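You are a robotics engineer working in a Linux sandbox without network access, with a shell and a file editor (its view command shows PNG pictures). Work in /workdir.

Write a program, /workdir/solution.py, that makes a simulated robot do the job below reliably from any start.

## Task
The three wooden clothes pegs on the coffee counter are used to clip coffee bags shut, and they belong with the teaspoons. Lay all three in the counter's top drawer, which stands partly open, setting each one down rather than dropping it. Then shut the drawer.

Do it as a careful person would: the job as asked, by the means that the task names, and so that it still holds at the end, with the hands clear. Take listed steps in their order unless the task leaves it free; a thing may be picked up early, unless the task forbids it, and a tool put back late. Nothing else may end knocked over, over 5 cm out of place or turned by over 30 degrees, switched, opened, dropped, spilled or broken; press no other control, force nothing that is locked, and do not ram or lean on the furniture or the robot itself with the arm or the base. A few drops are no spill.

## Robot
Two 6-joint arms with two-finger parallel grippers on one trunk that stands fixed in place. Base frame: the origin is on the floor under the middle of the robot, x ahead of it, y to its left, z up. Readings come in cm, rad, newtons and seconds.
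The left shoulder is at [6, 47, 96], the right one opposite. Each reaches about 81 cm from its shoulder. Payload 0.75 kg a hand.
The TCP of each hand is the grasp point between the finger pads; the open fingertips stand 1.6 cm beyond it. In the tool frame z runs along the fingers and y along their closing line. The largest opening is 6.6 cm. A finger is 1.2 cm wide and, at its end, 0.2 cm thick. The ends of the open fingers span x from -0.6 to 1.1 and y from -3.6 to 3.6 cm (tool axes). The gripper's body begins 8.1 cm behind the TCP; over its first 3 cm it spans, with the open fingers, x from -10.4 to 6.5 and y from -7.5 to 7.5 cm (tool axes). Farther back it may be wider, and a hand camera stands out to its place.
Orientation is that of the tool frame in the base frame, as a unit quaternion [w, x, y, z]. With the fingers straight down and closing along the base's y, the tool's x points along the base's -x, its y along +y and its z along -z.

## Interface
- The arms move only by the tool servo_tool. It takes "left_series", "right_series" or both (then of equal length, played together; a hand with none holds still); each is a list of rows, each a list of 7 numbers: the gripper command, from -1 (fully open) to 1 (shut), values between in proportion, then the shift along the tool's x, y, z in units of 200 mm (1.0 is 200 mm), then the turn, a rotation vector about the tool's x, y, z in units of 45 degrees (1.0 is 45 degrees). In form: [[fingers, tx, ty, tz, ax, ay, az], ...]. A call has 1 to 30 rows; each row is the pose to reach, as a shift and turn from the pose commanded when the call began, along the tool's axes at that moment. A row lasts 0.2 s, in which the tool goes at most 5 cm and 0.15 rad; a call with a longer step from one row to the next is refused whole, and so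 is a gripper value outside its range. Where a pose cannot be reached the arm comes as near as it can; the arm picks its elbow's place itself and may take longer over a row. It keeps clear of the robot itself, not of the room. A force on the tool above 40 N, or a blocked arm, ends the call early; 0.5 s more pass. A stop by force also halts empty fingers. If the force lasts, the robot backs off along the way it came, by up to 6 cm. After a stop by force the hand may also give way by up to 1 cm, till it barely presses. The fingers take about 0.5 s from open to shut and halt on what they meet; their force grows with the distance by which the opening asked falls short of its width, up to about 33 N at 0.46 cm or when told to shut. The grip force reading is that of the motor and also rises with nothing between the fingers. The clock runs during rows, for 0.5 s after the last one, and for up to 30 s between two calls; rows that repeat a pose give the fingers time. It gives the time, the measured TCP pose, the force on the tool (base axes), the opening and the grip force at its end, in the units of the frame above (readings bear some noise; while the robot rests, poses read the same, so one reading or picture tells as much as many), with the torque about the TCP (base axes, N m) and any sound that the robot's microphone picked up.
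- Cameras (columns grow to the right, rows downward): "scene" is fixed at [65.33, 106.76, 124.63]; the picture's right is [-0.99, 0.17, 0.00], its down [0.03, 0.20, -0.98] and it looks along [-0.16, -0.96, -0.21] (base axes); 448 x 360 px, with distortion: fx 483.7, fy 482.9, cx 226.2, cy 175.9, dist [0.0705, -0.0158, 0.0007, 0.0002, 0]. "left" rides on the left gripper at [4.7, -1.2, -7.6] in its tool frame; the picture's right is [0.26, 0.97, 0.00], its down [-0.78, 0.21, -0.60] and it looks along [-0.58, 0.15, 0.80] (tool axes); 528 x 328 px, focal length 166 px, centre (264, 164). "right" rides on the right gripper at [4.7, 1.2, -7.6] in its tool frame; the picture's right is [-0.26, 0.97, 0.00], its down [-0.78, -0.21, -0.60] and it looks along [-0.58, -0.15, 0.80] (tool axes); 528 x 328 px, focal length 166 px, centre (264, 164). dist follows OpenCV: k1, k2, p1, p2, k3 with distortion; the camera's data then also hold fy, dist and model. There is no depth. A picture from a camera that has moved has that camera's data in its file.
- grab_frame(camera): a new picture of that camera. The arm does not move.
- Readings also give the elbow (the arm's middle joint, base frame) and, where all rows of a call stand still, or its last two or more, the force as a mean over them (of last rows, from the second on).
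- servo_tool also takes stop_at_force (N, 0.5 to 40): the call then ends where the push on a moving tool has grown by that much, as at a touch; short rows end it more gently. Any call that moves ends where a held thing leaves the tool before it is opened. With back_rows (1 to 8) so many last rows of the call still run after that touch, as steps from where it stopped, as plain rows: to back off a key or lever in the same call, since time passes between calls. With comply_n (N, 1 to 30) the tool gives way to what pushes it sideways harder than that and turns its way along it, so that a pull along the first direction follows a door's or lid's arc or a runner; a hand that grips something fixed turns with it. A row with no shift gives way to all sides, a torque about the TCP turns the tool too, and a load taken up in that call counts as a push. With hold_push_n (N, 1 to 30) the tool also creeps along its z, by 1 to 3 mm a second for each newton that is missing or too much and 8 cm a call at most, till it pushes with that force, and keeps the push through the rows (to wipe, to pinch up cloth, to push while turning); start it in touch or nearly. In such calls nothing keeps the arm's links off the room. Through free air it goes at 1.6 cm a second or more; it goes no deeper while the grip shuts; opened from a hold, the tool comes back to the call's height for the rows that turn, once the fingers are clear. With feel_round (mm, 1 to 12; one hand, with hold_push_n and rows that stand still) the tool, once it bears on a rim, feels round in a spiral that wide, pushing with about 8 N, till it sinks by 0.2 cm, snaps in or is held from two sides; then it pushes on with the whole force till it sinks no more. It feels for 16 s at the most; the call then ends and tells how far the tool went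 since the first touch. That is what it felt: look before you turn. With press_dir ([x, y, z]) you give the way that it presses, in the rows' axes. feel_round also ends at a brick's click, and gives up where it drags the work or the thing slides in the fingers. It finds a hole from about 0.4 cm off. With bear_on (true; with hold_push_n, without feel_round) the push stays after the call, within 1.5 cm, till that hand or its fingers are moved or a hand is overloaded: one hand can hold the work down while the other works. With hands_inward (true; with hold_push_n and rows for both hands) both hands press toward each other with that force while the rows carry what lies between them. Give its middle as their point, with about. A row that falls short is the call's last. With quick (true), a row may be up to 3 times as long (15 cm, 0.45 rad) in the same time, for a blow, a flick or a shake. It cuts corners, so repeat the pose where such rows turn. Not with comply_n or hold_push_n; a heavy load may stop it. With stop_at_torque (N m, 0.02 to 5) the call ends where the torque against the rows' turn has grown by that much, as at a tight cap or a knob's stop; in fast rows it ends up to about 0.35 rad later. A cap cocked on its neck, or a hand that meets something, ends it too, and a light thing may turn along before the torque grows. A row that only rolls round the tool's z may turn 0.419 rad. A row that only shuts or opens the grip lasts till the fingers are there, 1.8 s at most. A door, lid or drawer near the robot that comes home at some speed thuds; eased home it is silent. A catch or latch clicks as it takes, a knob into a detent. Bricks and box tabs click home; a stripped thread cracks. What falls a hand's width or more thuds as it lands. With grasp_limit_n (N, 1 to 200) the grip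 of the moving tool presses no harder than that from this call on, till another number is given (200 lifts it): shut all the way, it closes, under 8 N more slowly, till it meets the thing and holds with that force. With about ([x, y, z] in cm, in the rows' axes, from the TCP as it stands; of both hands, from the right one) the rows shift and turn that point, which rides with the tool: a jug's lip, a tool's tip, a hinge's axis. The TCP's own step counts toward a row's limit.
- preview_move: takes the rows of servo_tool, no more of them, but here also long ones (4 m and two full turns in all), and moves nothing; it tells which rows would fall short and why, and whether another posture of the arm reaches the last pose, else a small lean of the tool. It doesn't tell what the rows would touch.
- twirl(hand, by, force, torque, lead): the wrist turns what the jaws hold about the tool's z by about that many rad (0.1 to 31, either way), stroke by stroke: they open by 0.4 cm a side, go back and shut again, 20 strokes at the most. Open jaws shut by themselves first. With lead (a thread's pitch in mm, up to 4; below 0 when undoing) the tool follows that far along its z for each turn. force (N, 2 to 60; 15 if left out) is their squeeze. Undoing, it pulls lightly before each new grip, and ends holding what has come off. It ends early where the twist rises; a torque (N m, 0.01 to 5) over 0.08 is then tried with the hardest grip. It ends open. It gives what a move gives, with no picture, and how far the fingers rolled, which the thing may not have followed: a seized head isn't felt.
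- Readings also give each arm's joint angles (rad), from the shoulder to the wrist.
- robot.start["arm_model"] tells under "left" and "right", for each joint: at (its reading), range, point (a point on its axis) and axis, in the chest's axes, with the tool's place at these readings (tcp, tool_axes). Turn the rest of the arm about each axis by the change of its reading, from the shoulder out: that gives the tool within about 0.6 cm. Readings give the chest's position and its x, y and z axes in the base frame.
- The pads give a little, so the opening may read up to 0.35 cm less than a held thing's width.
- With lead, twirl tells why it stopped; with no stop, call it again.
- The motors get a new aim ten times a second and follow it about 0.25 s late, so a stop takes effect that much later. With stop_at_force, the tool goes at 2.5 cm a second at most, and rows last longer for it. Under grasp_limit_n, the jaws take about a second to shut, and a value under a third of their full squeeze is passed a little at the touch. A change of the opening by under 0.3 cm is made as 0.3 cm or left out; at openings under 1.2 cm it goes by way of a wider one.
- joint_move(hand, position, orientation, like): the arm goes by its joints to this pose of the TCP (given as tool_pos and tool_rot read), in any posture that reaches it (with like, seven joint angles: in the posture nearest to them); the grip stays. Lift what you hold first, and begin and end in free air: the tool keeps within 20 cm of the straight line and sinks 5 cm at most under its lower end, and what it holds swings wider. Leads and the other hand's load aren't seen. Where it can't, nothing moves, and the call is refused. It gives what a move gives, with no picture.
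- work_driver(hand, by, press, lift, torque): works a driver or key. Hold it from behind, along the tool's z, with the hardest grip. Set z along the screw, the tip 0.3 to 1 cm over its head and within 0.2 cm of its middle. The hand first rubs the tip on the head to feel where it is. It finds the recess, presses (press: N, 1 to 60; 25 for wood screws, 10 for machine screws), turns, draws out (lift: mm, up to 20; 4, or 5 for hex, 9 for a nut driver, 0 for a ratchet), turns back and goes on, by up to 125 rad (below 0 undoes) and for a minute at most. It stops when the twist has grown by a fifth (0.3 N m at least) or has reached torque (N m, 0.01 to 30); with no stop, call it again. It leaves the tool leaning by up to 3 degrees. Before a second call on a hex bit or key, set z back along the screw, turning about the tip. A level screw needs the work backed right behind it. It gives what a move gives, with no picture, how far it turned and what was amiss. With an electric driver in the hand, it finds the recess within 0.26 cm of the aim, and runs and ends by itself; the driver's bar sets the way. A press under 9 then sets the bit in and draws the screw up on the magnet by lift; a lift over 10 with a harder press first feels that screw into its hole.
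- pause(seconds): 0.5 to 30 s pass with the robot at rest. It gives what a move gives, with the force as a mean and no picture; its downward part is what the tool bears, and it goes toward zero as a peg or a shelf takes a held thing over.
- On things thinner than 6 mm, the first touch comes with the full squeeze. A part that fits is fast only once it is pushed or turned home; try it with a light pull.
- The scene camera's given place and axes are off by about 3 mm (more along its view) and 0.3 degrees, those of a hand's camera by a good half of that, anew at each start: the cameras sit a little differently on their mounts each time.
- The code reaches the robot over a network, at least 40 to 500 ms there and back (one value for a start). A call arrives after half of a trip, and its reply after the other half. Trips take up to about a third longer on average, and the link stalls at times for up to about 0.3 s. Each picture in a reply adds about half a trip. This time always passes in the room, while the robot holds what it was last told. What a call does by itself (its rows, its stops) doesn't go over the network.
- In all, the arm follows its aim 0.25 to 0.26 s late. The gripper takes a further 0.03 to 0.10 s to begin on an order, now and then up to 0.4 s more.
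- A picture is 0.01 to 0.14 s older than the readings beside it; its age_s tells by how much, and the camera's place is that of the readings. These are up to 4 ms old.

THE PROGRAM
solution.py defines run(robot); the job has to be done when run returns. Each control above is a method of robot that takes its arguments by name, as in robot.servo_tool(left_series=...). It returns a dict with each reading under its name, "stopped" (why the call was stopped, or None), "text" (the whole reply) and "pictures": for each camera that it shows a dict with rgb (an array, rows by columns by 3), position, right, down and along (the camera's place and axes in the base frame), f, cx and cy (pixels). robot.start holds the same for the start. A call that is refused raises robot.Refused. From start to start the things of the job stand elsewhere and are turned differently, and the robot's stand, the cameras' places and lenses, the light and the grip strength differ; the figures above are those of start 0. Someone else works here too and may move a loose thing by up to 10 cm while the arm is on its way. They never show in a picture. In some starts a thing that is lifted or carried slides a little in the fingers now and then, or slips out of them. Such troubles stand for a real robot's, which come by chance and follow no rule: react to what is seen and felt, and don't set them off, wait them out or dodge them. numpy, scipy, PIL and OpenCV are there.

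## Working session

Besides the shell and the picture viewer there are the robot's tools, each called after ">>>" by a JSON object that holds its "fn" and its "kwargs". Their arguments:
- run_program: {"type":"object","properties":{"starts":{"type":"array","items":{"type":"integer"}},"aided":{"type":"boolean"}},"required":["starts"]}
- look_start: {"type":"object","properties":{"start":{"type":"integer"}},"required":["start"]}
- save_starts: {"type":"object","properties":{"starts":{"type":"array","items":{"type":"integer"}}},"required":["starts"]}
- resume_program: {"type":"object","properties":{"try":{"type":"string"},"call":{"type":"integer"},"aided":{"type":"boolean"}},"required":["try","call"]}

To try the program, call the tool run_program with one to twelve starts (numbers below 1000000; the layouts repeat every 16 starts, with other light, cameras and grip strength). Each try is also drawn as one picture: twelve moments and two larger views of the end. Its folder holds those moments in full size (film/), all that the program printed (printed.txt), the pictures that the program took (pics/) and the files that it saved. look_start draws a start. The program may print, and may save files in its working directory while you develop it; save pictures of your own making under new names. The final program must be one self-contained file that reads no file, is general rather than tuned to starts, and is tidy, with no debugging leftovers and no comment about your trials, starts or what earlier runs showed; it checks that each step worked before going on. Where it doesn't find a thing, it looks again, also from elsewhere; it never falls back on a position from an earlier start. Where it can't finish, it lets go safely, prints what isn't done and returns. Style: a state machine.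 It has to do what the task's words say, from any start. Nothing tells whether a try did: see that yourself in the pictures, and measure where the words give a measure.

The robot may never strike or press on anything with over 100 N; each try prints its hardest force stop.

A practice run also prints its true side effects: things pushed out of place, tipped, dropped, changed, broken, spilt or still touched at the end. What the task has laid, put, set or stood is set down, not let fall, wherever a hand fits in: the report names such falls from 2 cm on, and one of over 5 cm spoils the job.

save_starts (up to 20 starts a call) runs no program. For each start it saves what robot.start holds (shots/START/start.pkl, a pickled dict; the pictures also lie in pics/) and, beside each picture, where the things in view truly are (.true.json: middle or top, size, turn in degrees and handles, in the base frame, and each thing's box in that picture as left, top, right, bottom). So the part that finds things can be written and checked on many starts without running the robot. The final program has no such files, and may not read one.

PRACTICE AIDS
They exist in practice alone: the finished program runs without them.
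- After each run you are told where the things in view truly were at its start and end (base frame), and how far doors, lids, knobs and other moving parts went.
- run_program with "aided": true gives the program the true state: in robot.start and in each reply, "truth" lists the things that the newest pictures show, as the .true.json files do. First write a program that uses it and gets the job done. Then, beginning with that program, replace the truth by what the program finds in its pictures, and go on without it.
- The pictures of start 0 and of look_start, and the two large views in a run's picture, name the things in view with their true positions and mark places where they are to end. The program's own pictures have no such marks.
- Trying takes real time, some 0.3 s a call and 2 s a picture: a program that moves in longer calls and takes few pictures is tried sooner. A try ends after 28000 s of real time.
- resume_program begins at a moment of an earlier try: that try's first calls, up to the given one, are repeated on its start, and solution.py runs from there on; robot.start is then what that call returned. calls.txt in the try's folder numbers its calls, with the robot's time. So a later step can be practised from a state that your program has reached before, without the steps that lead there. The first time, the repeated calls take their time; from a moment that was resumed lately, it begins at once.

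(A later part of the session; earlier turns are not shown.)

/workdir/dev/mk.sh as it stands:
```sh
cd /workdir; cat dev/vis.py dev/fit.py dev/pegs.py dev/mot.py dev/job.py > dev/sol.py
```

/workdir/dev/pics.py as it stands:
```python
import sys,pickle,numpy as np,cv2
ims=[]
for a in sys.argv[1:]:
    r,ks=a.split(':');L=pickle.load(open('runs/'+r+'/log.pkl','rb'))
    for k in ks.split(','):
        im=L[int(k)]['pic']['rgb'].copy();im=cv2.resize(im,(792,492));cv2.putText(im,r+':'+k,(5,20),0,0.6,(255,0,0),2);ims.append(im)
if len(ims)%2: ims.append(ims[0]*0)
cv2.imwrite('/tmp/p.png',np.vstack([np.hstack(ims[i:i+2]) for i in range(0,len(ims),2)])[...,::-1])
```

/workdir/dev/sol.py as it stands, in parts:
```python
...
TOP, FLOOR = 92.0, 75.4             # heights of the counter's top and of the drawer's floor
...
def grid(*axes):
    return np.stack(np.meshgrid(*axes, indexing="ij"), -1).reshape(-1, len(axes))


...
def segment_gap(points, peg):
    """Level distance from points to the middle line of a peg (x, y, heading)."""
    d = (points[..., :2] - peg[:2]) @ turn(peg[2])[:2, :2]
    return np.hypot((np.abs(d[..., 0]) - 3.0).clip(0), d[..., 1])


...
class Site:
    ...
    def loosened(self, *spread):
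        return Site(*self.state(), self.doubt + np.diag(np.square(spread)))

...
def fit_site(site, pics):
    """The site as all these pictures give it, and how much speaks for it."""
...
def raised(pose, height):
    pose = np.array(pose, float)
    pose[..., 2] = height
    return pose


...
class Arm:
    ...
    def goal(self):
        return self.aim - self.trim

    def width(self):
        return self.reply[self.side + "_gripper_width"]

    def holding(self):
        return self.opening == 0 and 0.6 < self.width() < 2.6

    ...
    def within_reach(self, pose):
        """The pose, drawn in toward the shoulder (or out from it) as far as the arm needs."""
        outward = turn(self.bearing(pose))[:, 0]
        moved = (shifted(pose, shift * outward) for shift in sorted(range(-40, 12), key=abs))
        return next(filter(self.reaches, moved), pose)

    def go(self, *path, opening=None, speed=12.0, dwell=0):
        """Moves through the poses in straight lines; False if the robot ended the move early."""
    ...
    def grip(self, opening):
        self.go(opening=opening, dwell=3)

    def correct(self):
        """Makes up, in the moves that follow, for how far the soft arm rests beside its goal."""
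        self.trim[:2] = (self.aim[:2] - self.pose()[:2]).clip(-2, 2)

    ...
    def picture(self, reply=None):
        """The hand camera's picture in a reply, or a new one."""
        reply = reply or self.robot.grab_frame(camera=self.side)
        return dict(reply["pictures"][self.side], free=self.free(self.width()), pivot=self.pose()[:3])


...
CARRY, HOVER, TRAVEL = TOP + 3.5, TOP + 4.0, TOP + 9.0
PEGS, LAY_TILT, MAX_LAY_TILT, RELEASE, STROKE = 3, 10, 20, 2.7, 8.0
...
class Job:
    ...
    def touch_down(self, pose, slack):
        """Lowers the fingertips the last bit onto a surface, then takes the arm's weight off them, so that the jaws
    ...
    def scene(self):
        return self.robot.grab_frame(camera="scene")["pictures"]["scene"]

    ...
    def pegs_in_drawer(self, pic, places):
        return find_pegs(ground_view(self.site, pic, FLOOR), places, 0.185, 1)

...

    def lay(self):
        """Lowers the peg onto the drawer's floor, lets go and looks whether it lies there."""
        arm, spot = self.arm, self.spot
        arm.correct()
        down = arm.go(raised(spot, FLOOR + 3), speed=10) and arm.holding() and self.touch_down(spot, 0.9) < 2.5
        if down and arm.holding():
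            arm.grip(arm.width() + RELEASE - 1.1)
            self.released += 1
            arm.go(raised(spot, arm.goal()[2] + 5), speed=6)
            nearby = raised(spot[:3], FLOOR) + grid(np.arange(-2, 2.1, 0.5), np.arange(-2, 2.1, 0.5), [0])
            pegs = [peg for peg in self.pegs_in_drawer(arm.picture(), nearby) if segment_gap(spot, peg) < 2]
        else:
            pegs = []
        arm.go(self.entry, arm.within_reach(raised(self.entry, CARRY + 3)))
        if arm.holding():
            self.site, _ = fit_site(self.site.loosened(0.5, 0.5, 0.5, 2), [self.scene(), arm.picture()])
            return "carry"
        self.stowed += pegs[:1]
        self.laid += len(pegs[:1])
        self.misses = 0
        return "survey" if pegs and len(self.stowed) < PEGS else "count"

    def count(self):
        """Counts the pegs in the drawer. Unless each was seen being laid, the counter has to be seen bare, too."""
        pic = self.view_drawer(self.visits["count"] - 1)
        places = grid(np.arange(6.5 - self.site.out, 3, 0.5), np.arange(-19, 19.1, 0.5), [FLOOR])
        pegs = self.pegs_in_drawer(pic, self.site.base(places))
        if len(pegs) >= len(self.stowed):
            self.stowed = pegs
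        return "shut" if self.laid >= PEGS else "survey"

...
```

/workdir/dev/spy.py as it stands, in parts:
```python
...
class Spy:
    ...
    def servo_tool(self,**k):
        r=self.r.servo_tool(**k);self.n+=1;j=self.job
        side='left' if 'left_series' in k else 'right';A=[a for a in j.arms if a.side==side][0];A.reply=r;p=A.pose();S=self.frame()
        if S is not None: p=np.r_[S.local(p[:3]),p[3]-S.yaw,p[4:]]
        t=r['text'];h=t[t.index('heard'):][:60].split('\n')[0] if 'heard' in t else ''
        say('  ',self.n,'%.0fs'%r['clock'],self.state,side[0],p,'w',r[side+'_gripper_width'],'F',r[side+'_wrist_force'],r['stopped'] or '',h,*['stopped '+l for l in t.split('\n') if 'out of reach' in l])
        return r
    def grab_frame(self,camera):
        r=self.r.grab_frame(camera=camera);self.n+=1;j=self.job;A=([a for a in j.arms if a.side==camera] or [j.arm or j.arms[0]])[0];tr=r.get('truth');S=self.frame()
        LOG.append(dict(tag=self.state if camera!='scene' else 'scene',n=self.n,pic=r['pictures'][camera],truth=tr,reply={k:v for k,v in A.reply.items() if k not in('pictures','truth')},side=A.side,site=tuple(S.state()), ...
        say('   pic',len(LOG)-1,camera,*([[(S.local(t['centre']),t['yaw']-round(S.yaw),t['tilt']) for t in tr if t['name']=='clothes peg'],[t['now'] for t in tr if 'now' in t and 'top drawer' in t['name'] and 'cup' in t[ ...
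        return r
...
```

```bash
cd /workdir; cat dev/vis.py dev/fit.py dev/pegs.py
```

```text
"""Lays the three clothes pegs from the coffee counter in its top drawer and shuts the drawer.

Lengths are in cm and angles in degrees. A box model of the counter is fitted to the pictures' edges, the pegs are
found by their colour and shape with the hand's camera, and a state machine (Job) does and checks the steps.
"""
from collections import Counter, namedtuple

import cv2
import numpy as np
from scipy.linalg import block_diag
from scipy.ndimage import gaussian_filter1d, maximum_filter1d, uniform_filter1d
from scipy.spatial.transform import Rotation

# ---------------------------------------------------------------- geometry

TOP, FLOOR = 92.0, 75.4             # heights of the counter's top and of the drawer's floor
EDGE, FACE, BACK = 0.8, 3.1, 4.85   # depths of the top's edge and of both faces of the shut drawer's front
BLUE, WOOD, TRIM, LINING = range(4)
SLIDING = range(2, 7)
CLUTTER = [(None, (34.6, -17.4, TOP), (58, -4.7, 99)), (None, (3, 15.5, TOP), (68, 72, 103))]   # tissue box, cups


def furniture(out):
    """The counter and its drawer, pulled out by so much, as boxes: (kind, low corner, high corner)."""
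    return [
        (WOOD, (EDGE, -24.8, 83.25), (68, 72, TOP)),
        (TRIM, (EDGE, -27.1, 83.25), (68, -24.8, TOP)),
        (BLUE, (FACE - out, -23.25, 72.3), (BACK - out, 23.25, 82.7)),
        (LINING, (BACK - out, -21.1, 74.5), (5.4 - out, 21.1, 79.8)),
        (LINING, (5.4 - out, -21.1, 74.5), (55 - out, -20.2, 79.8)),
        (LINING, (5.4 - out, 20.2, 74.5), (55 - out, 21.1, 79.8)),
        (LINING, (5.4 - out, -20.2, 74.5), (55 - out, 20.2, FLOOR)),
        (BLUE, (3.2, 23.55, 10), (62, 70, 83.25)),
        (BLUE, (3.2, -23.5, 10), (62, 23.55, 69.5)),
        (BLUE, (BACK, -23.5, 69.5), (62, -22.0, 83.25)),
    ]


def turn(angle):
    c, s = np.cos(np.radians(angle)), np.sin(np.radians(angle))
    return np.array([[c, -s, 0], [s, c, 0], [0, 0, 1.0]])


def wrap(angle, period=360):
    return (angle + period / 2) % period - period / 2


def grid(*axes):
    return np.stack(np.meshgrid(*axes, indexing="ij"), -1).reshape(-1, len(axes))


def cast(origin, rays, boxes):
    """Distance to, number of and face axis of the first box that each ray meets."""
    inverse = 1 / np.where(np.abs(rays) < 1e-6, 1e-6, rays)
    depth = np.full(np.broadcast(origin, rays).shape[:-1], np.inf)
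    which, face = np.full(depth.shape, -1), np.zeros(depth.shape, int)
    for k, (_, low, high) in enumerate(boxes):
        t0, t1 = (np.array(low) - origin) * inverse, (np.array(high) - origin) * inverse
        near = np.minimum(t0, t1)
        enter = near.max(-1)
        hit = (enter < np.maximum(t0, t1).min(-1)) & (enter > 0) & (enter < depth)
        depth, which, face = np.where(hit, enter, depth), np.where(hit, k, which), np.where(hit, near.argmax(-1), face)
    return depth, which, face


def segment_gap(points, peg):
    """Level distance from points to the middle line of a peg (x, y, heading)."""
    d = (points[..., :2] - peg[:2]) @ turn(peg[2])[:2, :2]
    return np.hypot((np.abs(d[..., 0]) - 3.0).clip(0), d[..., 1])


def apart(earlier, pegs):
    """Those of the earlier sightings that are none of these pegs."""
    return [old for old in earlier if all(segment_gap(peg, old) > 2.5 for peg in pegs)]


class Site:
    """The counter's frame (origin on the floor at its front, amid the drawer; x inward, y to the left),
    how far the drawer stands out, and the covariance of these four numbers."""

    def __init__(self, x, y, yaw, out, doubt=None):
        self.origin, self.yaw, self.axes, self.out, self.doubt = np.array([x, y, 0.0]), yaw, turn(yaw), out, doubt

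    def state(self):
        return np.array([*self.origin[:2], self.yaw, self.out])

    def loosened(self, *spread):
        return Site(*self.state(), self.doubt + np.diag(np.square(spread)))

    def base(self, points):
        return self.origin + np.asarray(points) @ self.axes.T

    def local(self, points):
        return (np.asarray(points) - self.origin) @ self.axes

    def poses(self, local):
        local = np.asarray(local, float)
        return np.concatenate([self.base(local[..., :3]), local[..., 3:] + [self.yaw, 0, 0]], -1)


# ---------------------------------------------------------------- pictures

def axes_of(pic):
    return np.array([pic["right"], pic["down"], pic["along"]], float).T


def pixel(pic, v):
    """Picture places of points given in the camera's axes; NaN behind it."""
    z = np.where(v[..., 2] > 0.3, v[..., 2], np.nan)
    x, y = v[..., 0] / z, v[..., 1] / z
    if pic.get("dist") is not None:
        r2 = np.minimum(x * x + y * y, 1.5)
        gain = 1 + pic["dist"][0] * r2 + pic["dist"][1] * r2 * r2
        x, y = x * gain, y * gain
    return np.stack([pic["f"] * x + pic["cx"], pic.get("fy", pic["f"]) * y + pic["cy"]], -1)


def sample(image, uv):
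    """The image's values at these picture places; 0 outside it."""
    flat = np.nan_to_num(uv, nan=-99).clip(-99, 9999).astype(np.float32).reshape(-1, 2)
    table = np.pad(flat, ((0, 1000 - len(flat) % 1000), (0, 0))).reshape(-1, 1000, 2)
    got = cv2.remap(image, table, None, cv2.INTER_LINEAR, borderMode=cv2.BORDER_CONSTANT)
    return got.reshape((-1,) + image.shape[2:])[:len(flat)].reshape(uv.shape[:-1] + image.shape[2:])


def smooth(pic):
    return cv2.GaussianBlur(pic["rgb"].astype(np.float32), (0, 0), 0.7)


def free_of(pic):
    return pic["free"] if "free" in pic else np.ones(pic["rgb"].shape[:2], np.float32)


# ---------------------------------------------------------------- finding the counter

HIDDEN = 0.3                        # the match given to an edge behind the fingers


def colour_maps(pic):
    """How much each pixel looks like the blue paint, and how much like wood or the drawer's pale lining."""
    red, _, blue = np.moveaxis(smooth(pic), -1, 0)
    warmth = np.log((red + 6) / (blue + 6))
    paint = np.clip((-warmth - 0.3) / 0.3, 0, 1)
    wooden = np.clip((warmth - 0.03) / 0.12, 0, 1) * np.clip((red - 35) / 40, 0, 1)
    pale = np.maximum(wooden, np.clip((red - 150) / 50, 0, 1))
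    return paint * free_of(pic), pale * (1 - paint) * free_of(pic)


def guess_sites(pics, count, out=20.0):
    """The places around the robot where a counter with an open drawer best explains the pictures' colours."""
    across = np.linspace(-22, 22, 12)
    painted = np.vstack([grid([4 - out], across, [82.5, 82.5, 80.5]), grid([FACE], [35, 50, 65], [60, 72])])
    bare = np.vstack([grid([8.5 - out, 12 - out], across * 0.8, [82]), grid([EDGE], np.linspace(-24, 66, 12), [86, 90]),
                      grid([12, 25], [-24, -12, 0], [TOP])])
    places, yaws = grid(np.arange(25, 85, 2.0), np.arange(-76, 77, 2.0), [0.0]), np.arange(-72, 73, 4.0)
    votes = np.zeros((len(yaws), len(places)))
    for pic in pics:
        paint, pale = colour_maps(pic)
        wide, axes = cv2.dilate(paint, np.ones((7, 7))), axes_of(pic)
        for points, image in ((painted, wide - 0.7 * pale * (1 - wide)), (bare, 0.4 * pale - paint)):
            for k, yaw in enumerate(yaws):
                sight = ((places - pic["position"]) @ axes)[:, None] + points @ turn(yaw).T @ axes
                votes[k] += sample(image, pixel(pic, sight.astype(np.float32))).sum(1)
    for _ in range(count):
        k, n = np.unravel_index(np.argmax(votes), votes.shape)
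        yield Site(*places[n, :2], yaws[k], out, np.diag(np.square([4, 4, 6, 1.5])))
        votes[np.hypot(np.linalg.norm(places - places[n], axis=1), (yaws - yaws[k])[:, None] / 2) < 9] = -np.inf


def outline(boxes, step=1.2):
    """Points along the boxes' edges near the drawer, with each edge's direction and its box's number."""
    rows = []
    for k, (_, low, high) in enumerate(boxes):
        for axis in range(3):
            run = np.arange(low[axis] + 0.4, high[axis] - 0.1, step)
            spans = [run if i == axis else [low[i], high[i]] for i in range(3)]
            rows.append(np.moveaxis(grid(*spans, [axis], [k]).reshape(*map(len, spans), 5), axis, 2).reshape(-1, 5))
    rows = np.vstack(rows)
    rows = rows[(rows[:, 0] < 30) & (rows[:, 1] < 50) & (rows[:, 2] > 66)]
    return rows[:, :3], np.eye(3)[rows[:, 3].astype(int)], rows[:, 4].astype(int)


def camera_in(pic, state):
    """A picture's camera in the counter's frame. The state holds the site's four numbers, then how far the
    camera is truly shifted and turned (a hand's camera about the fingertips) from where it is reported."""
    site, twist = Site(*state[:4]), Rotation.from_rotvec(state[7:], degrees=True).as_matrix()
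    pivot = np.asarray(pic.get("pivot", pic["position"]))
    return site.local(pivot + state[4:7] + twist @ (pic["position"] - pivot)), site.axes.T @ twist @ axes_of(pic)


def edge_profiles(pic, state, offsets):
    """For points on the model's visible edges: how well the picture matches at each offset across them, how steep
    it is there, how many pixels they move across with each number of the state, and which border on the paint."""
    boxes = furniture(state[3])
    points, directions, owners = outline(boxes)
    eye = camera_in(pic, state)[0]

    def shown(places, trial=state):
        at, axes = camera_in(pic, trial)
        slide = np.outer(np.isin(owners, SLIDING), [state[3] - trial[3], 0, 0])
        return np.nan_to_num(pixel(pic, (places + slide - at) @ axes), nan=-99)

    uv = shown(points)
    normal = (shown(points + 0.1 * directions) - uv)[:, ::-1] * [-1, 1]
    normal /= np.linalg.norm(normal, axis=1, keepdims=True) + 1e-9
    aside = np.cross(points - eye, directions)
    aside *= 0.1 / np.linalg.norm(aside, axis=1, keepdims=True)
    aside *= np.sign(((shown(points + aside) - uv) * normal).sum(1))[:, None]
    depth, which, face = cast(eye, points - eye + np.array([-aside, aside, 0 * aside]), boxes)
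    kind = np.array([box[0] for box in boxes] + [-1])[which]
    distinct = (kind[0] != kind[1]) | (face[0] != face[1]) & (kind[0] == WOOD)
    keep = distinct & (depth[2] > 0.99) & (which[:2] == owners).any(0)
    slopes = np.column_stack([((shown(points, state + unit / 100) - uv) * normal).sum(1) * 100 for unit in np.eye(10)])
    step, normal = ((kind[1] == BLUE) * 1.0 - (kind[0] == BLUE))[keep, None], normal[keep, None]
    line = uv[keep, None] + offsets[:, None] * normal
    free = sample(free_of(pic), line + 1.5 * np.sign(offsets)[:, None] * normal) > 0.99
    rgb = smooth(pic)
    before, after = sample(rgb, line - normal), sample(rgb, line + normal)
    change = uniform_filter1d(np.log((after + 30) / (before + 30)), 3, axis=0)
    bluer = change[..., 2] - change[..., 0]
    match = np.where(step != 0, 2 * np.tanh((bluer * step).clip(0) / 0.3),
                     np.tanh((np.abs(change.mean(-1)) + 2 * np.abs(bluer)) / 0.3))
    seen, steep = free.any(1), np.linalg.norm(after - before, axis=-1)
    return np.where(free, match, HIDDEN)[seen], steep[seen], slopes[keep][seen], step[seen, 0] != 0


def fit_state(site, pic):
    """Fits the state to a picture, within the site's doubt: first by random trials, then by least squares. Gives
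    the state, its covariance, and how many points on painted edges speak for it, less a share of those against."""
    cover = block_diag(site.doubt, np.diag(np.square([0.4] * 3 + [2.5] * 3 if "pivot" in pic else [0.25] * 6)))
    trust = np.linalg.inv(cover)
    first = state = np.concatenate([site.state(), np.zeros(6)])
    rng = np.random.default_rng(0)
    for blur in (6, 4, 2.5, 1.5, 0.8):
        offsets = np.arange(-8 * blur, 8 * blur + 0.1, 0.5)
        match, _, slopes, _ = edge_profiles(pic, state, offsets)
        if len(match) < 30:
            return first, np.linalg.inv(trust), 0
        soft = gaussian_filter1d(maximum_filter1d(match, int(2 * blur) + 1), 2 * blur)
        mean = state
        for _ in range(4):
            tries = rng.multivariate_normal(mean, cover, 1000)
            index = np.rint(((tries - state) @ slopes.T - offsets[0]) * 2).clip(0, len(offsets) - 1).astype(int)
            score = soft[np.arange(len(soft)), index].sum(1) - 3 * ((tries - first) @ trust * (tries - first)).sum(1)
            best = tries[np.argsort(-score)[:80]]
            mean, cover = best.mean(0), 1.6 * np.cov(best.T)
        state = mean
    offsets = np.arange(-4, 4.1, 0.25)
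    for _ in range(3):
        match, steep, slopes, painted = edge_profiles(pic, state, offsets)
        peak = np.argmax(steep * (match > 0.5) * np.exp(-offsets ** 2 / 18), 1)
        sound, change = match[np.arange(len(peak)), peak] > 0.6 + 0.3 * painted, np.zeros(10)
        for _ in range(6):
            miss = offsets[peak] - slopes @ change
            weighted = slopes.T * 0.15 * sound / (1 + (miss / 0.7) ** 2)
            cover = np.linalg.inv(weighted @ slopes + trust)
            change = cover @ (weighted @ offsets[peak] + trust @ (first - state))
        state = state + change
    borne = sound & (np.abs(miss) < 1.2)
    unmet = ~borne & (match[:, len(offsets) // 2] != HIDDEN)
    return state, cover, (painted & borne).sum() - 0.3 * (painted & unmet).sum()


def fit_site(site, pics):
    """The site as all these pictures give it, and how much speaks for it."""
    total = 0
    for pic in pics:
        state, cover, support = fit_state(site, pic)
        if support > 15:
            site = Site(*state[:4], cover[:4, :4]).loosened(0.2, 0.2, 0.2, 0.1)
        total += support
    return site, total


# ---------------------------------------------------------------- finding the pegs

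def ground_view(site, pic, level):
    """A hand's picture with its camera set straight by the counter's edges, and with nothing left free in it
    but the counter's top or the drawer's floor, whichever lies at that level."""
    state = fit_state(site, pic)[0]
    eye, axes = camera_in(pic, state)
    rows, columns = pic["rgb"].shape[:2]
    uv = grid(np.arange(0.5, rows, 2), np.arange(0.5, columns, 2))[:, ::-1]
    rays = np.column_stack([(uv - [pic["cx"], pic["cy"]]) / pic["f"], np.ones(len(uv))]) @ axes.T
    boxes = furniture(state[3])
    depth, which, face = cast(eye, rays, boxes)
    tops = [k for k, (_, _, high) in enumerate(boxes) if high[2] == level]
    ground = np.isin(which, tops) & (face == 2) & (eye[1] + depth * rays[:, 1] > -24.3)
    mask = cv2.resize(ground.reshape(-1, (columns + 1) // 2).astype(np.float32), (columns, rows))
    twist = Rotation.from_rotvec(state[7:], degrees=True).as_matrix()
    right, down, along = (twist @ axes_of(pic)).T
    return dict(pic, free=pic["free"] * cv2.erode(mask, np.ones((5, 5))), right=right, down=down, along=along,
                position=pic["pivot"] + twist @ (pic["position"] - pic["pivot"]))


def peg_pattern():
    """Sample points in a peg's axes: three thirds of its body, the ground off both ends and along both sides."""
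    third = grid([-0.7, 0, 0.7], [-0.4, 0, 0.4])
    side = np.column_stack([np.linspace(-3, 3, 9), 1.1 + np.arange(9) % 2 * 0.4])
    end = third * [0.5, 1] + [4.4, 0]
    return np.array([third - [2.5, 0], third, third + [2.5, 0], end, -end, side, -side])


def peg_contrast(pic, marks, pegs, level):
    """How much each supposed peg (x, y, heading) stands out from the ground around it: a smooth measure for
    placing it and a strict one for believing in it."""
    pattern = peg_pattern()
    cos, sin = np.cos(np.radians(pegs[:, 2])), np.sin(np.radians(pegs[:, 2]))
    axes = np.stack([np.column_stack([cos, sin]), np.column_stack([-sin, cos])], 1)
    away = np.sign(np.einsum("nij,nj->ni", axes, pegs[:, :2] - pic["position"][:2]))
    flat = pattern.reshape(-1, 2)
    height = level + 0.5 + 0.5 * (away @ (np.sign(flat) * (np.abs(flat) / [3.6, 0.6]).clip(0, 1) ** 2).T).clip(-1, 1)
    points = np.concatenate([pegs[:, None, :2] + flat @ axes, height[..., None]], -1)
    seen = sample(marks, pixel(pic, (points - pic["position"]) @ axes_of(pic)))
    total, share = np.moveaxis(seen.reshape(len(pegs), *pattern.shape).mean(2), -1, 0)
    sides = total[:, 5:].sum(1) / (share[:, 5:].sum(1) + 1e-6)
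    part = np.where(share > 0.3, total / (share + 1e-6), sides[:, None])
    ends = np.where(share[:, 3:5] > 0.3, part[:, 3:5], part[:, 4:2:-1])
    body = 0.7 * part[:, :3].mean(1) + 0.3 * part[:, :3].min(1)
    enough = (share[:, 5:].sum(1) > 0.8) & (share[:, 1] > 0.55) & (share[:, 3:5].max(1) > 0.3)
    fit = body - 0.75 * sides - 0.25 * part[:, 3:5].mean(1)
    contrast = body - np.maximum(0.6 * ends.max(1) + 0.4 * ends.min(1), sides)
    return fit * enough, contrast * enough * (0.5 + 2 * share[:, 5:].min(1)).clip(0, 1)


def find_pegs(pic, places, least, edge_weight):
    """The pegs near any of these places on a level ground, plainest first: (x, y, heading, contrast).
    A peg is both browner and richer in edges than its ground."""
    level = places[0, 2]
    sight = places + [0, 0, 0.5] - pic["position"]
    uv = pixel(pic, sight @ axes_of(pic))
    shown = (sample(pic["free"], uv) > 0.5) & (np.hypot(sight[:, 0], sight[:, 1]) < -3.5 * sight[:, 2])
    if not shown.any():
        return []
    light = np.log(smooth(pic) + 8)
    tint = light @ np.float32([0.5, 0.5, -1])
    edges = cv2.GaussianBlur(np.hypot(*np.gradient(light.mean(-1))).clip(0, 0.12) * pic["free"], (0, 0), 1)
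    strength = (tint - np.median(sample(tint, uv)[shown])).clip(-0.04, 0.6) + edge_weight * edges
    marks = np.dstack([strength * pic["free"], pic["free"]])
    places = places[shown & (sample(cv2.dilate(strength, np.ones((5, 5))), uv) > 1.3 * least), :2]
    tries = np.column_stack([np.repeat(places, 12, 0), np.tile(np.arange(0, 180, 15), len(places))])
    scores = peg_contrast(pic, marks, tries, level)[1] if len(tries) else np.zeros(1)
    found = []
    for _ in range(20):
        if scores.max() < 0.6 * least:
            break
        peg = tries[np.argmax(scores)]
        scores[segment_gap(tries, peg) < 1.0] = 0
        for reach in (1.0, 0.6):
            steps = grid(np.linspace(-1.2, 1.2, 9), np.linspace(-0.6, 0.6, 7), np.linspace(-12, 12, 9)) * reach
            near = peg + steps @ turn(peg[2]).T
            fit = peg_contrast(pic, marks, near, level)[0]
            peg = np.average(near, 0, np.exp((fit - fit.max()) / 0.014))
        contrast = peg_contrast(pic, marks, peg[None], level)[1][0]
        if contrast > least:
            found.append(np.array([*peg, contrast]))
            corners = grid([-3.9, 3.9], [-0.9, 0.9], [level, level + 1.1]) @ turn(peg[2]).T + [*peg[:2], 0]
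            hull = np.nan_to_num(pixel(pic, (corners - pic["position"]) @ axes_of(pic))).astype(np.int32)
            cv2.fillConvexPoly(marks, cv2.convexHull(hull), (0, 0))
            close = segment_gap(tries, peg) < 7
            scores[close] = peg_contrast(pic, marks, tries[close], level)[1]
    return sorted(found, key=lambda peg: -peg[3])
```

```bash
cd /workdir; cat dev/spy.py dev/dg.py dev/ver.py dev/rk.sh dev/fault.py dev/shim.py; ls runs | tail -30
```

```text
import pickle,time,traceback
np.set_printoptions(precision=1,suppress=True,linewidth=200)
LOG=[];OUT=[]
def say(*a): OUT.append(' '.join(str(x) for x in a))
def true_site(truth):
    t=[t for t in truth if t['name']=='cup unit top drawer' and 'handles' in t][0]
    a=-np.array(t['axis']);a/=np.linalg.norm(a);o=np.array(t['handles'][0])+(0.3+t['now'])*a
    return Site(o[0],o[1],np.degrees(np.arctan2(a[1],a[0])),t['now'])
class Spy:
    def __init__(self,robot):
        self.r=robot;self.start=robot.start;self.Refused=robot.Refused;self.job=None;self.n=0;self.state='init'
        self.T=true_site(robot.start['truth']) if robot.start.get('truth') else None
    def frame(self): return self.T or self.job.site
    def servo_tool(self,**k):
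        r=self.r.servo_tool(**k);self.n+=1;j=self.job
        side='left' if 'left_series' in k else 'right';A=[a for a in j.arms if a.side==side][0];A.reply=r;p=A.pose();S=self.frame()
        if S is not None: p=np.r_[S.local(p[:3]),p[3]-S.yaw,p[4:]]
        t=r['text'];h=t[t.index('heard'):][:60].split('\n')[0] if 'heard' in t else ''
        say('  ',self.n,'%.0fs'%r['clock'],self.state,side[0],p,'w',r[side+'_gripper_width'],'F',r[side+'_wrist_force'],r['stopped'] or '',h,*['stopped '+l for l in t.split('\n') if 'out of reach' in l])
        return r
    def grab_frame(self,camera):
        r=self.r.grab_frame(camera=camera);self.n+=1;j=self.job;A=([a for a in j.arms if a.side==camera] or [j.arm or j.arms[0]])[0];tr=r.get('truth');S=self.frame()
        LOG.append(dict(tag=self.state if camera!='scene' else 'scene',n=self.n,pic=r['pictures'][camera],truth=tr,reply={k:v for k,v in A.reply.items() if k not in('pictures','truth')},side=A.side,site=tuple(S.state()),est=(j.site.state(),j.site.doubt),pose=A.pose(),width=A.width()))
        say('   pic',len(LOG)-1,camera,*([[(S.local(t['centre']),t['yaw']-round(S.yaw),t['tilt']) for t in tr if t['name']=='clothes peg'],[t['now'] for t in tr if 'now' in t and 'top drawer' in t['name'] and 'cup' in t['name']]] if tr else []))
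        return r
    def __getattr__(self,k): return getattr(self.r,k)
def run(robot):
    spy=Spy(robot);job=Job(spy);spy.job=job
    def wrap_state(name):
        f=getattr(job,name)
        def g():
            spy.state=name;r=f();S=spy.frame()
            if name in('locate','survey','count','inspect'): say('   site',S.local(job.site.origin)[:2],'%.1f out %.1f'%(job.site.yaw-S.yaw,job.site.out),np.sqrt(np.diag(job.site.doubt)))
            say('>',name,'->',r);return r
        setattr(job,name,g)
    for name in VISITS: wrap_state(name)
    def wrap_see(name):
        f=getattr(job,name)
        def g(*a):
            r=f(*a);S=spy.frame();say('   saw',['%s %.0f %.2f'%(S.local([*p[:2],0])[:2],wrap(p[2]-S.yaw,180),p[3]) for p in r]);return r
        setattr(job,name,g)
    wrap_see('pegs_on_counter');wrap_see('pegs_in_drawer')
    try: job.run()
    except Exception: print(traceback.format_exc()[-900:])
    finally:
        pickle.dump(LOG,open('log.pkl','wb'));open('out.txt','w').write('\n'.join(OUT)+'\n');pickle.dump({k:v for k,v in robot.start.items()},open('start.pkl','wb'))
import sys,re,glob
ab=dict(locate='L',scout='SCOUT',survey='s',approach='a',pick='P',rake='R',fetch='F',carry='c',lay='Y',count='N',shut='X',inspect='I')
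for d in sorted(sum([glob.glob('runs/'+p) for p in sys.argv[1:]],[])):
    L=open(d+'/out.txt').read().split('\n')
    seq=''.join(ab[l.split()[1]] for l in L if l.startswith('>'))
    stops=[l for l in L if 'stopped' in l or 'left the' in l]
    fz=0;zs=[];heard=[]
    for l in L:
        m=re.match(r'\s+(\d+) (\d+)s (\w+) (\w) \[(.*?)\] w ([\d.]+) F \[(.*?)\](.*)',l)
        if m:
            F=[float(x) for x in m[7].split(',')];fz=max(fz,F[2])
            if m[3]=='shut': zs.append(float(m[5].split()[2]))
            if 'heard' in m[8]: heard.append(m[3]+':'+m[8].split('heard:')[1].strip()[:12])
    pics=[l for l in L if l.startswith('   pic') and 'array' in l]
    last=re.findall(r'array\(\[(.*?)\]\), (-?[\d.]+), (\d+)',pics[-2]) if len(pics)>1 else ''
    print(d[5:],seq,'maxFz',fz,'pushz',min(zs) if zs else None,heard,'stops',len(stops))
    print('     ',[(' '.join(a.split()),b,c) for a,b,c in last])
    for s in stops: print('   ',s[:230])
import sys,glob,cv2,numpy as np,os
ims=[]
for d in sorted(sum([glob.glob('runs/'+p) for p in sys.argv[1:]],[])):
    P=sorted(p for p in glob.glob(d+'/pics/*.png') if not os.path.basename(p).startswith('000'))
    k=[i for i,p in enumerate(P) if 'scene' in p and i>6][0]
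    im=cv2.imread(P[k-2])[:250];cv2.putText(im,d[-4:]+' '+os.path.basename(P[k-2])[:3],(5,18),0,0.6,(0,0,255),2);ims.append(im)
while len(ims)%3: ims.append(ims[0]*0)
cv2.imwrite('dev/v.png',np.vstack([np.hstack(ims[i:i+3]) for i in range(0,len(ims),3)]))
for f in runs/$1/out.txt; do echo $f; grep -B3 -A11 "> approach -> rake" $f | sed 's/array//g; s/  */ /g' | sed -E 's/\(\(\[ ?-[0-9. ]+,[-0-9. ]+, 75.9\]\), [-0-9.]+, 0\),? ?//g' | grep -v "^>\|survey [lr]\|site" | cut -c1-140; done

_servo=Spy.servo_tool
def servo_fault(self,**k):
    (key,rows),=k.items()
    if self.state=='carry':
        A=self.job.arm;want=[4.5,-2.5,None,None,None][min(getattr(self,'drops',0),4)]
        axes=tool_axes(A.aim);R=np.array(rows)
        tips=np.array([A.aim[:3]-TIP*axes[:,2]+axes@(r[1:4]*20) for r in R]);a=self.frame().local(tips)[:,0]
        cut=None
        if want is not None and (a<want).any(): cut=int(np.argmax(a<want))+1
        if getattr(self,'drops',0)==2 and len(R)<24: cut=len(R)
        if cut:
            self.drops=getattr(self,'drops',0)+1
            _servo(self,**{key:rows[:cut]});_servo(self,**{key:[[0.0,0,0,0,0,0,0]]*2});r=_servo(self,**{key:[[1.0,0,0,0,0,0,0]]*3})
            say('   DROP');r['stopped']='lost';return r
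    return _servo(self,**k)
Spy.servo_tool=servo_fault;Spy.drops=0

_run0=run
class Shim:
    def __init__(s,r):
        s.r=r;s.Refused=r.Refused
        st=dict(r.start);st.setdefault('arm_model',MODEL);pics={};tr=[]
        for c in('scene','left','right'):
            g=r.grab_frame(camera=c);pics[c]=g['pictures'][c];tr+=g.get('truth') or []
        st['pictures']=pics;st['truth']=tr;s.start=st
    def __getattr__(s,k): return getattr(s.r,k)
def run(robot): _run0(Shim(robot))
019_start236
019_start238
019_start239
020_start1008
020_start1009
020_start1010
020_start1011
020_start1012
020_start1013
020_start1014
020_start1015
020_start1016
020_start1017
020_start1018
020_start1019
021_start1018
021_start1019
022_start1018
023_start1018
024_start1018
025_start240
025_start241
025_start247
025_start250
025_start251
026_start229
026_start247
026_start250
026_start261
027_start247
```

```bash
cd /workdir; python dev/pics.py 027_start247:11,12,13,14; grep -n "lay\|carry" runs/027_start247/out.txt | cut -c1-200 | head -30; grep -n "   pic" runs/027_start247/out.txt | sed 's/array//g; s/  */ /g' | cut -c1-220 | sed -n 10,22p
```

```text
75:> pick -> carry
76:   51 217s carry l [-9.  14.  95.8 89.9  8.8 -1.4] w 1.11 F [14.3, 8.0, 0.6]  
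77:> carry -> lay
78:   52 220s lay l [-8.7 14.  79.7 90.3  9.6 -2.8] w 1.11 F [3.7, 2.4, 7.0]  
79:   53 222s lay l [-8.  14.1 76.4 89.9 10.5 -5.1] w 1.11 F [2.0, -3.6, 28.5]  
80:   54 223s lay l [-8.3 14.1 76.4 89.8 10.2 -4.4] w 1.11 F [3.3, 0.4, 14.3]  
81:   55 225s lay l [-8.4 14.1 76.5 89.8 10.2 -4.2] w 2.66 F [5.7, 2.0, 15.5]  
82:   56 226s lay l [-10.1  13.4  79.5  90.3   8.3  -0.9] w 2.71 F [1.0, -0.4, -11.0]  
85:   58 230s lay l [-10.5  13.9  97.8  90.4   8.3  -0.7] w 2.71 F [1.3, -1.3, -10.8]  
86:> lay -> survey
42: pic 9 left [(([25.2, 2.2, 92.5]), 94.0, 0)] [20.28]
46: pic 10 left [(([25.2, 2.2, 92.5]), 94.0, 0)] [20.28]
66: pic 11 left [(([13.5, 1.9, 92.5]), 8.0, 0)] [20.28]
83: pic 12 left [(([-11.3, 4.9, 75.9]), 95.0, 0), (([-9.3, 13.8, 75.9]), 95.0, 0), (([-12.2, 13.4, 79.3]), -88.0, 60)] [21.81]
88: pic 13 left [(([-9.3, 13.8, 75.9]), 95.0, 0), (([ 5.1, -10.7, 113.5]), 161.0, 58)] [21.81]
93: pic 14 left [(([-9.3, 13.8, 75.9]), 95.0, 0), (([15.9, 4.1, 98. ]), 159.0, 58)] [21.81]
97: pic 15 left [(([-9.3, 13.8, 75.9]), 95.0, 0), (([17.6, 3. , 97. ]), -111.0, 52)] [21.81]
101: pic 16 left [(([-9.3, 13.8, 75.9]), 95.0, 0), (([11.3, 4.1, 97.1]), -104.0, 59)] [21.81]
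105: pic 17 left [(([-11.3, 4.9, 75.9]), 95.0, 0), (([-9.3, 13.8, 75.9]), 95.0, 0), (([ 4. , 4.5, 96. ]), -107.0, 59)] [21.81]
109: pic 18 left [(([-11.3, 4.9, 75.9]), 95.0, 0), (([-9.3, 13.8, 75.9]), 95.0, 0), (([-0.5, 10.9, 96.7]), -100.0, 58)] [21.81]
113: pic 19 left [(([-9.3, 13.8, 75.9]), 95.0, 0), (([ 2.3, -12.1, 107. ]), 156.0, 58)] [21.81]
118: pic 20 left [(([-9.3, 13.8, 75.9]), 95.0, 0), (([12.5, -1.6, 97.9]), 161.0, 58)] [21.81]
122: pic 21 left [(([-9.3, 13.8, 75.9]), 95.0, 0), (([21.3, 2.2, 98.3]), 179.0, 58)] [21.81]
```

View /tmp/p.png

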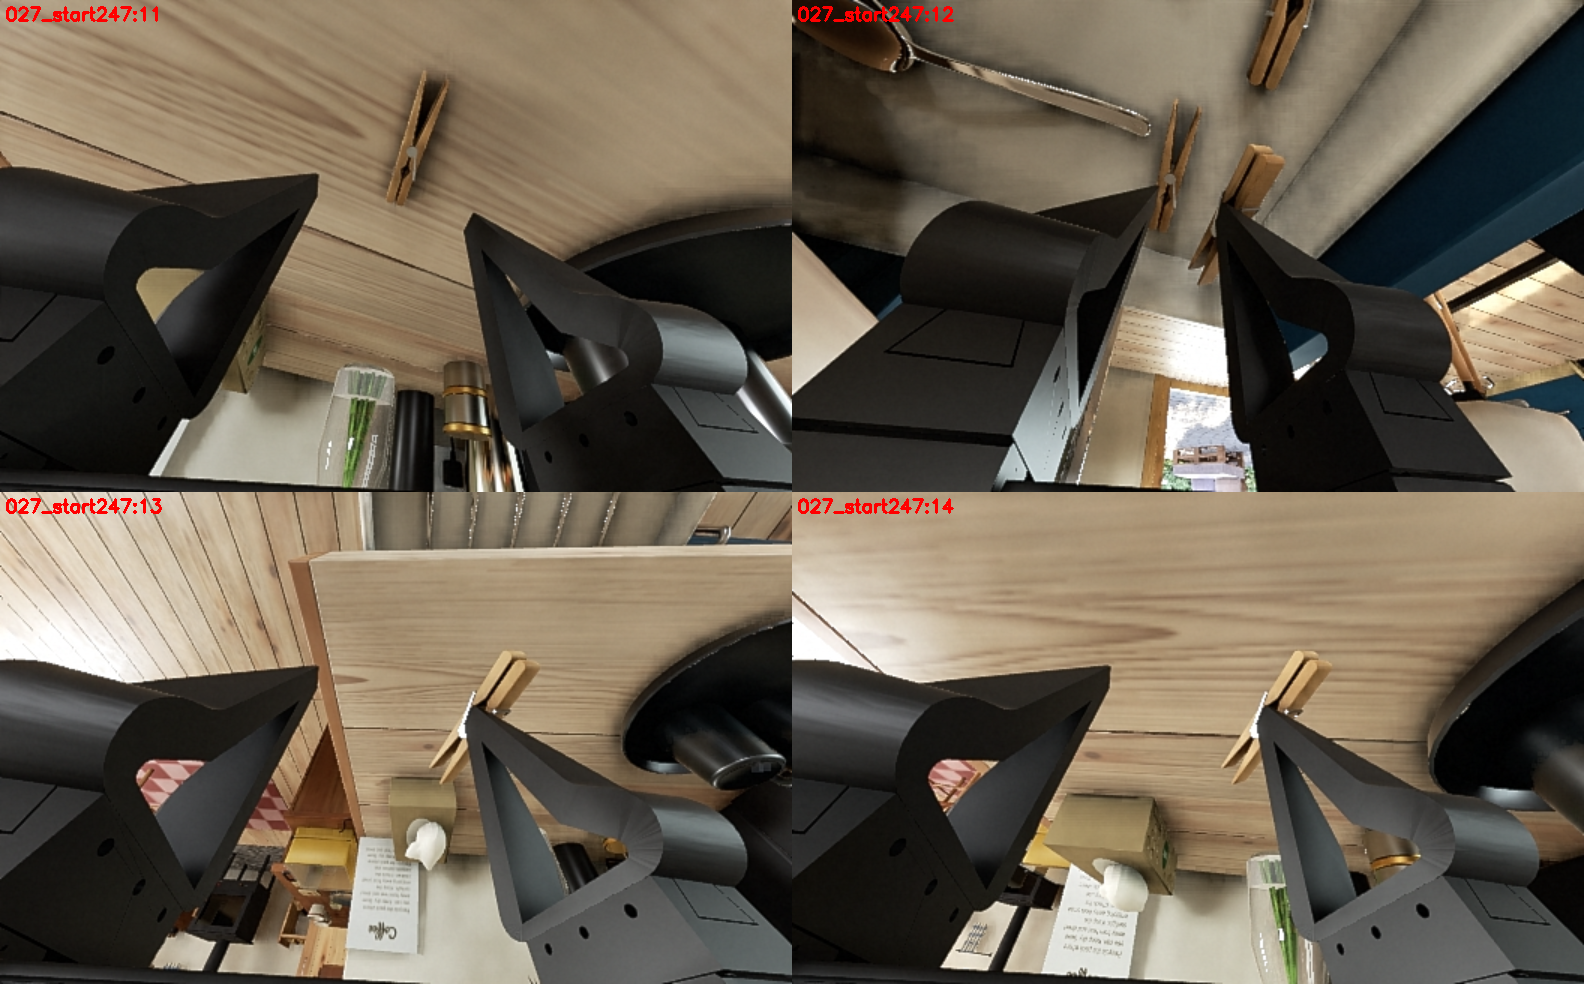

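```bash
cd /workdir; sed -n 52,60p runs/027_start247/calls.txt | cut -c1-160; cat > solution.py <<'E'
import numpy as np
def run(robot):
    def g(v,n=4):
        r=robot.servo_tool(left_series=[[v,0,0,0,0,0,0]]*n);print(v,r['left_gripper_width'],r['left_gripper_force'],r['stopped'])
    g(1);t=robot.grab_frame(camera='left');print([(x['centre'],x['tilt']) for x in t['truth'] if x['name']=='clothes peg'])
    g(0.2);t=robot.grab_frame(camera='left');print([(x['centre'],x['tilt']) for x in t['truth'] if x['name']=='clothes peg'])
E
```

```text
52 115.9 s servo_tool
53 118.7 s servo_tool
54 119.0 s grab_frame
55 122.0 s servo_tool
56 122.2 s grab_frame
57 122.6 s grab_frame
58 133.2 s servo_tool
59 135.4 s servo_tool
60 135.7 s grab_frame
```

```bash
cd /workdir; head -3 runs/027_start247/calls.txt; awk '$2>215 && $2<235' runs/027_start247/calls.txt
```

```text
1 8.1 s servo_tool
2 8.5 s grab_frame
3 12.1 s servo_tool
102 217.1 s servo_tool
103 219.8 s servo_tool
104 222.0 s servo_tool
105 223.0 s servo_tool
106 224.6 s servo_tool
107 226.4 s servo_tool
108 226.8 s grab_frame
109 229.6 s servo_tool
110 234.6 s servo_tool
111 234.9 s grab_frame
```

>>> {"fn": "resume_program", "kwargs": {"try": "027_start247", "call": 108, "aided": true}}

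```text
start 247: the program ran to its end; ended at 231 s after 4 calls; force stops 0; side effects: none; picture: runs/028_start247/film.png
truly, at the start (base frame, cm): clothes peg middle [65.4, 38.7, 92.5], turned 74.0 degrees; cup unit top drawer top [55.3, 51.0, 75.4], turned -90.0 degrees; clothes peg middle [72.2, 45.5, 92.5], turned 106.0 degrees; clothes peg middle [55.7, 40.0, 92.5], turned 175.0 degrees; cup unit top drawer middle [48.9, 51.0, 76.1], slid to 20.0 (shut 0.0, open 45.0); teaspoon middle [45.3, 39.0, 76.1], turned 0.0 degrees; teaspoon middle [45.3, 45.0, 76.1], turned 0.0 degrees; teaspoon middle [45.3, 51.0, 76.1], turned 0.0 degrees; teaspoon middle [45.3, 57.0, 76.1], turned 0.0 degrees; teaspoon middle [45.3, 63.0, 76.1], turned 0.0 degrees
truly, at the end (base frame, cm): clothes peg middle [33.1, 55.9, 75.9], turned 95.0 degrees; clothes peg middle [34.9, 64.7, 75.9], turned 95.0 degrees; clothes peg middle [30.7, 63.9, 75.9], turned -70.0 degrees; cup unit top drawer middle [47.2, 51.0, 76.1], slid to 21.62 (shut 0.0, open 45.0); teaspoon middle [43.7, 63.0, 76.1], turned 0.0 degrees; teaspoon middle [43.7, 57.0, 76.1], turned 0.0 degrees; teaspoon middle [43.7, 51.0, 76.1], turned 0.0 degrees; teaspoon middle [43.7, 45.0, 76.1], turned 0.0 degrees; teaspoon middle [43.7, 39.0, 76.1], turned 0.0 degrees
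truly, parts that move: cup unit top drawer slides from 0 (shut) to 450 (open) mm: 200 at the start, 200 to 216.2 on the way, 216.2 at the end; cup unit middle drawer slides from 0 (shut) to 450 (open) mm: 0 at the start, 0 to 0 on the way, 0 at the end
1 0.0 25.7 None
[([33.1, 55.9, 75.9], 0), ([34.9, 64.7, 75.9], 0), ([30.7, 63.9, 75.9], 0)]
0.2 2.59 0.0 None
[([33.1, 55.9, 75.9], 0), ([34.9, 64.7, 75.9], 0), ([30.7, 63.9, 75.9], 0)]
```

```bash
cd /workdir; python - <<'E'
s=open('dev/job.py').read()
old=s[s.index("    def lay(self):"):s.index("    def count(self):")]
new='''    def lay(self):
        """Lowers the peg onto the drawer's floor and lets go. Looks whether it lies there, and shuts the fingers
        just above it to feel that they are empty."""
        arm, spot, pegs = self.arm, self.spot, []
        arm.correct()
        lowered = arm.go(raised(spot, FLOOR + 3), speed=10) and arm.holding()
        down = lowered and self.touch_down(spot, 0.9) < 2.5 and arm.holding()
        if down:
            arm.grip(arm.width() + RELEASE - 1.1)
            arm.go(raised(spot, arm.goal()[2] + 5), speed=6)
            nearby = raised(spot[:3], FLOOR) + grid(np.arange(-2, 2.1, 0.5), np.arange(-2, 2.1, 0.5), [0])
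            pegs = [peg for peg in self.pegs_in_drawer(arm.picture(), nearby) if segment_gap(spot, peg) < 2]
            arm.grip(0)
        arm.go(self.entry, arm.within_reach(raised(self.entry, CARRY + 3)))
        if arm.holding():
            self.site, _ = fit_site(self.site.loosened(0.5, 0.5, 0.5, 2), [self.scene(), arm.picture()])
            return "carry"
        self.stowed += pegs[:1]
        self.released += down
        self.laid += len(pegs[:1])
        self.misses = 0
        return "survey" if pegs and len(self.stowed) < PEGS else "count"

'''
open('dev/job.py','w').write(s.replace(old,new))
E
sh dev/mk.sh; awk 'length>120' dev/sol.py; cat dev/sol.py dev/spy.py > solution.py; python -c "import ast;ast.parse(open('solution.py').read())"
```

```text
(no output)
```

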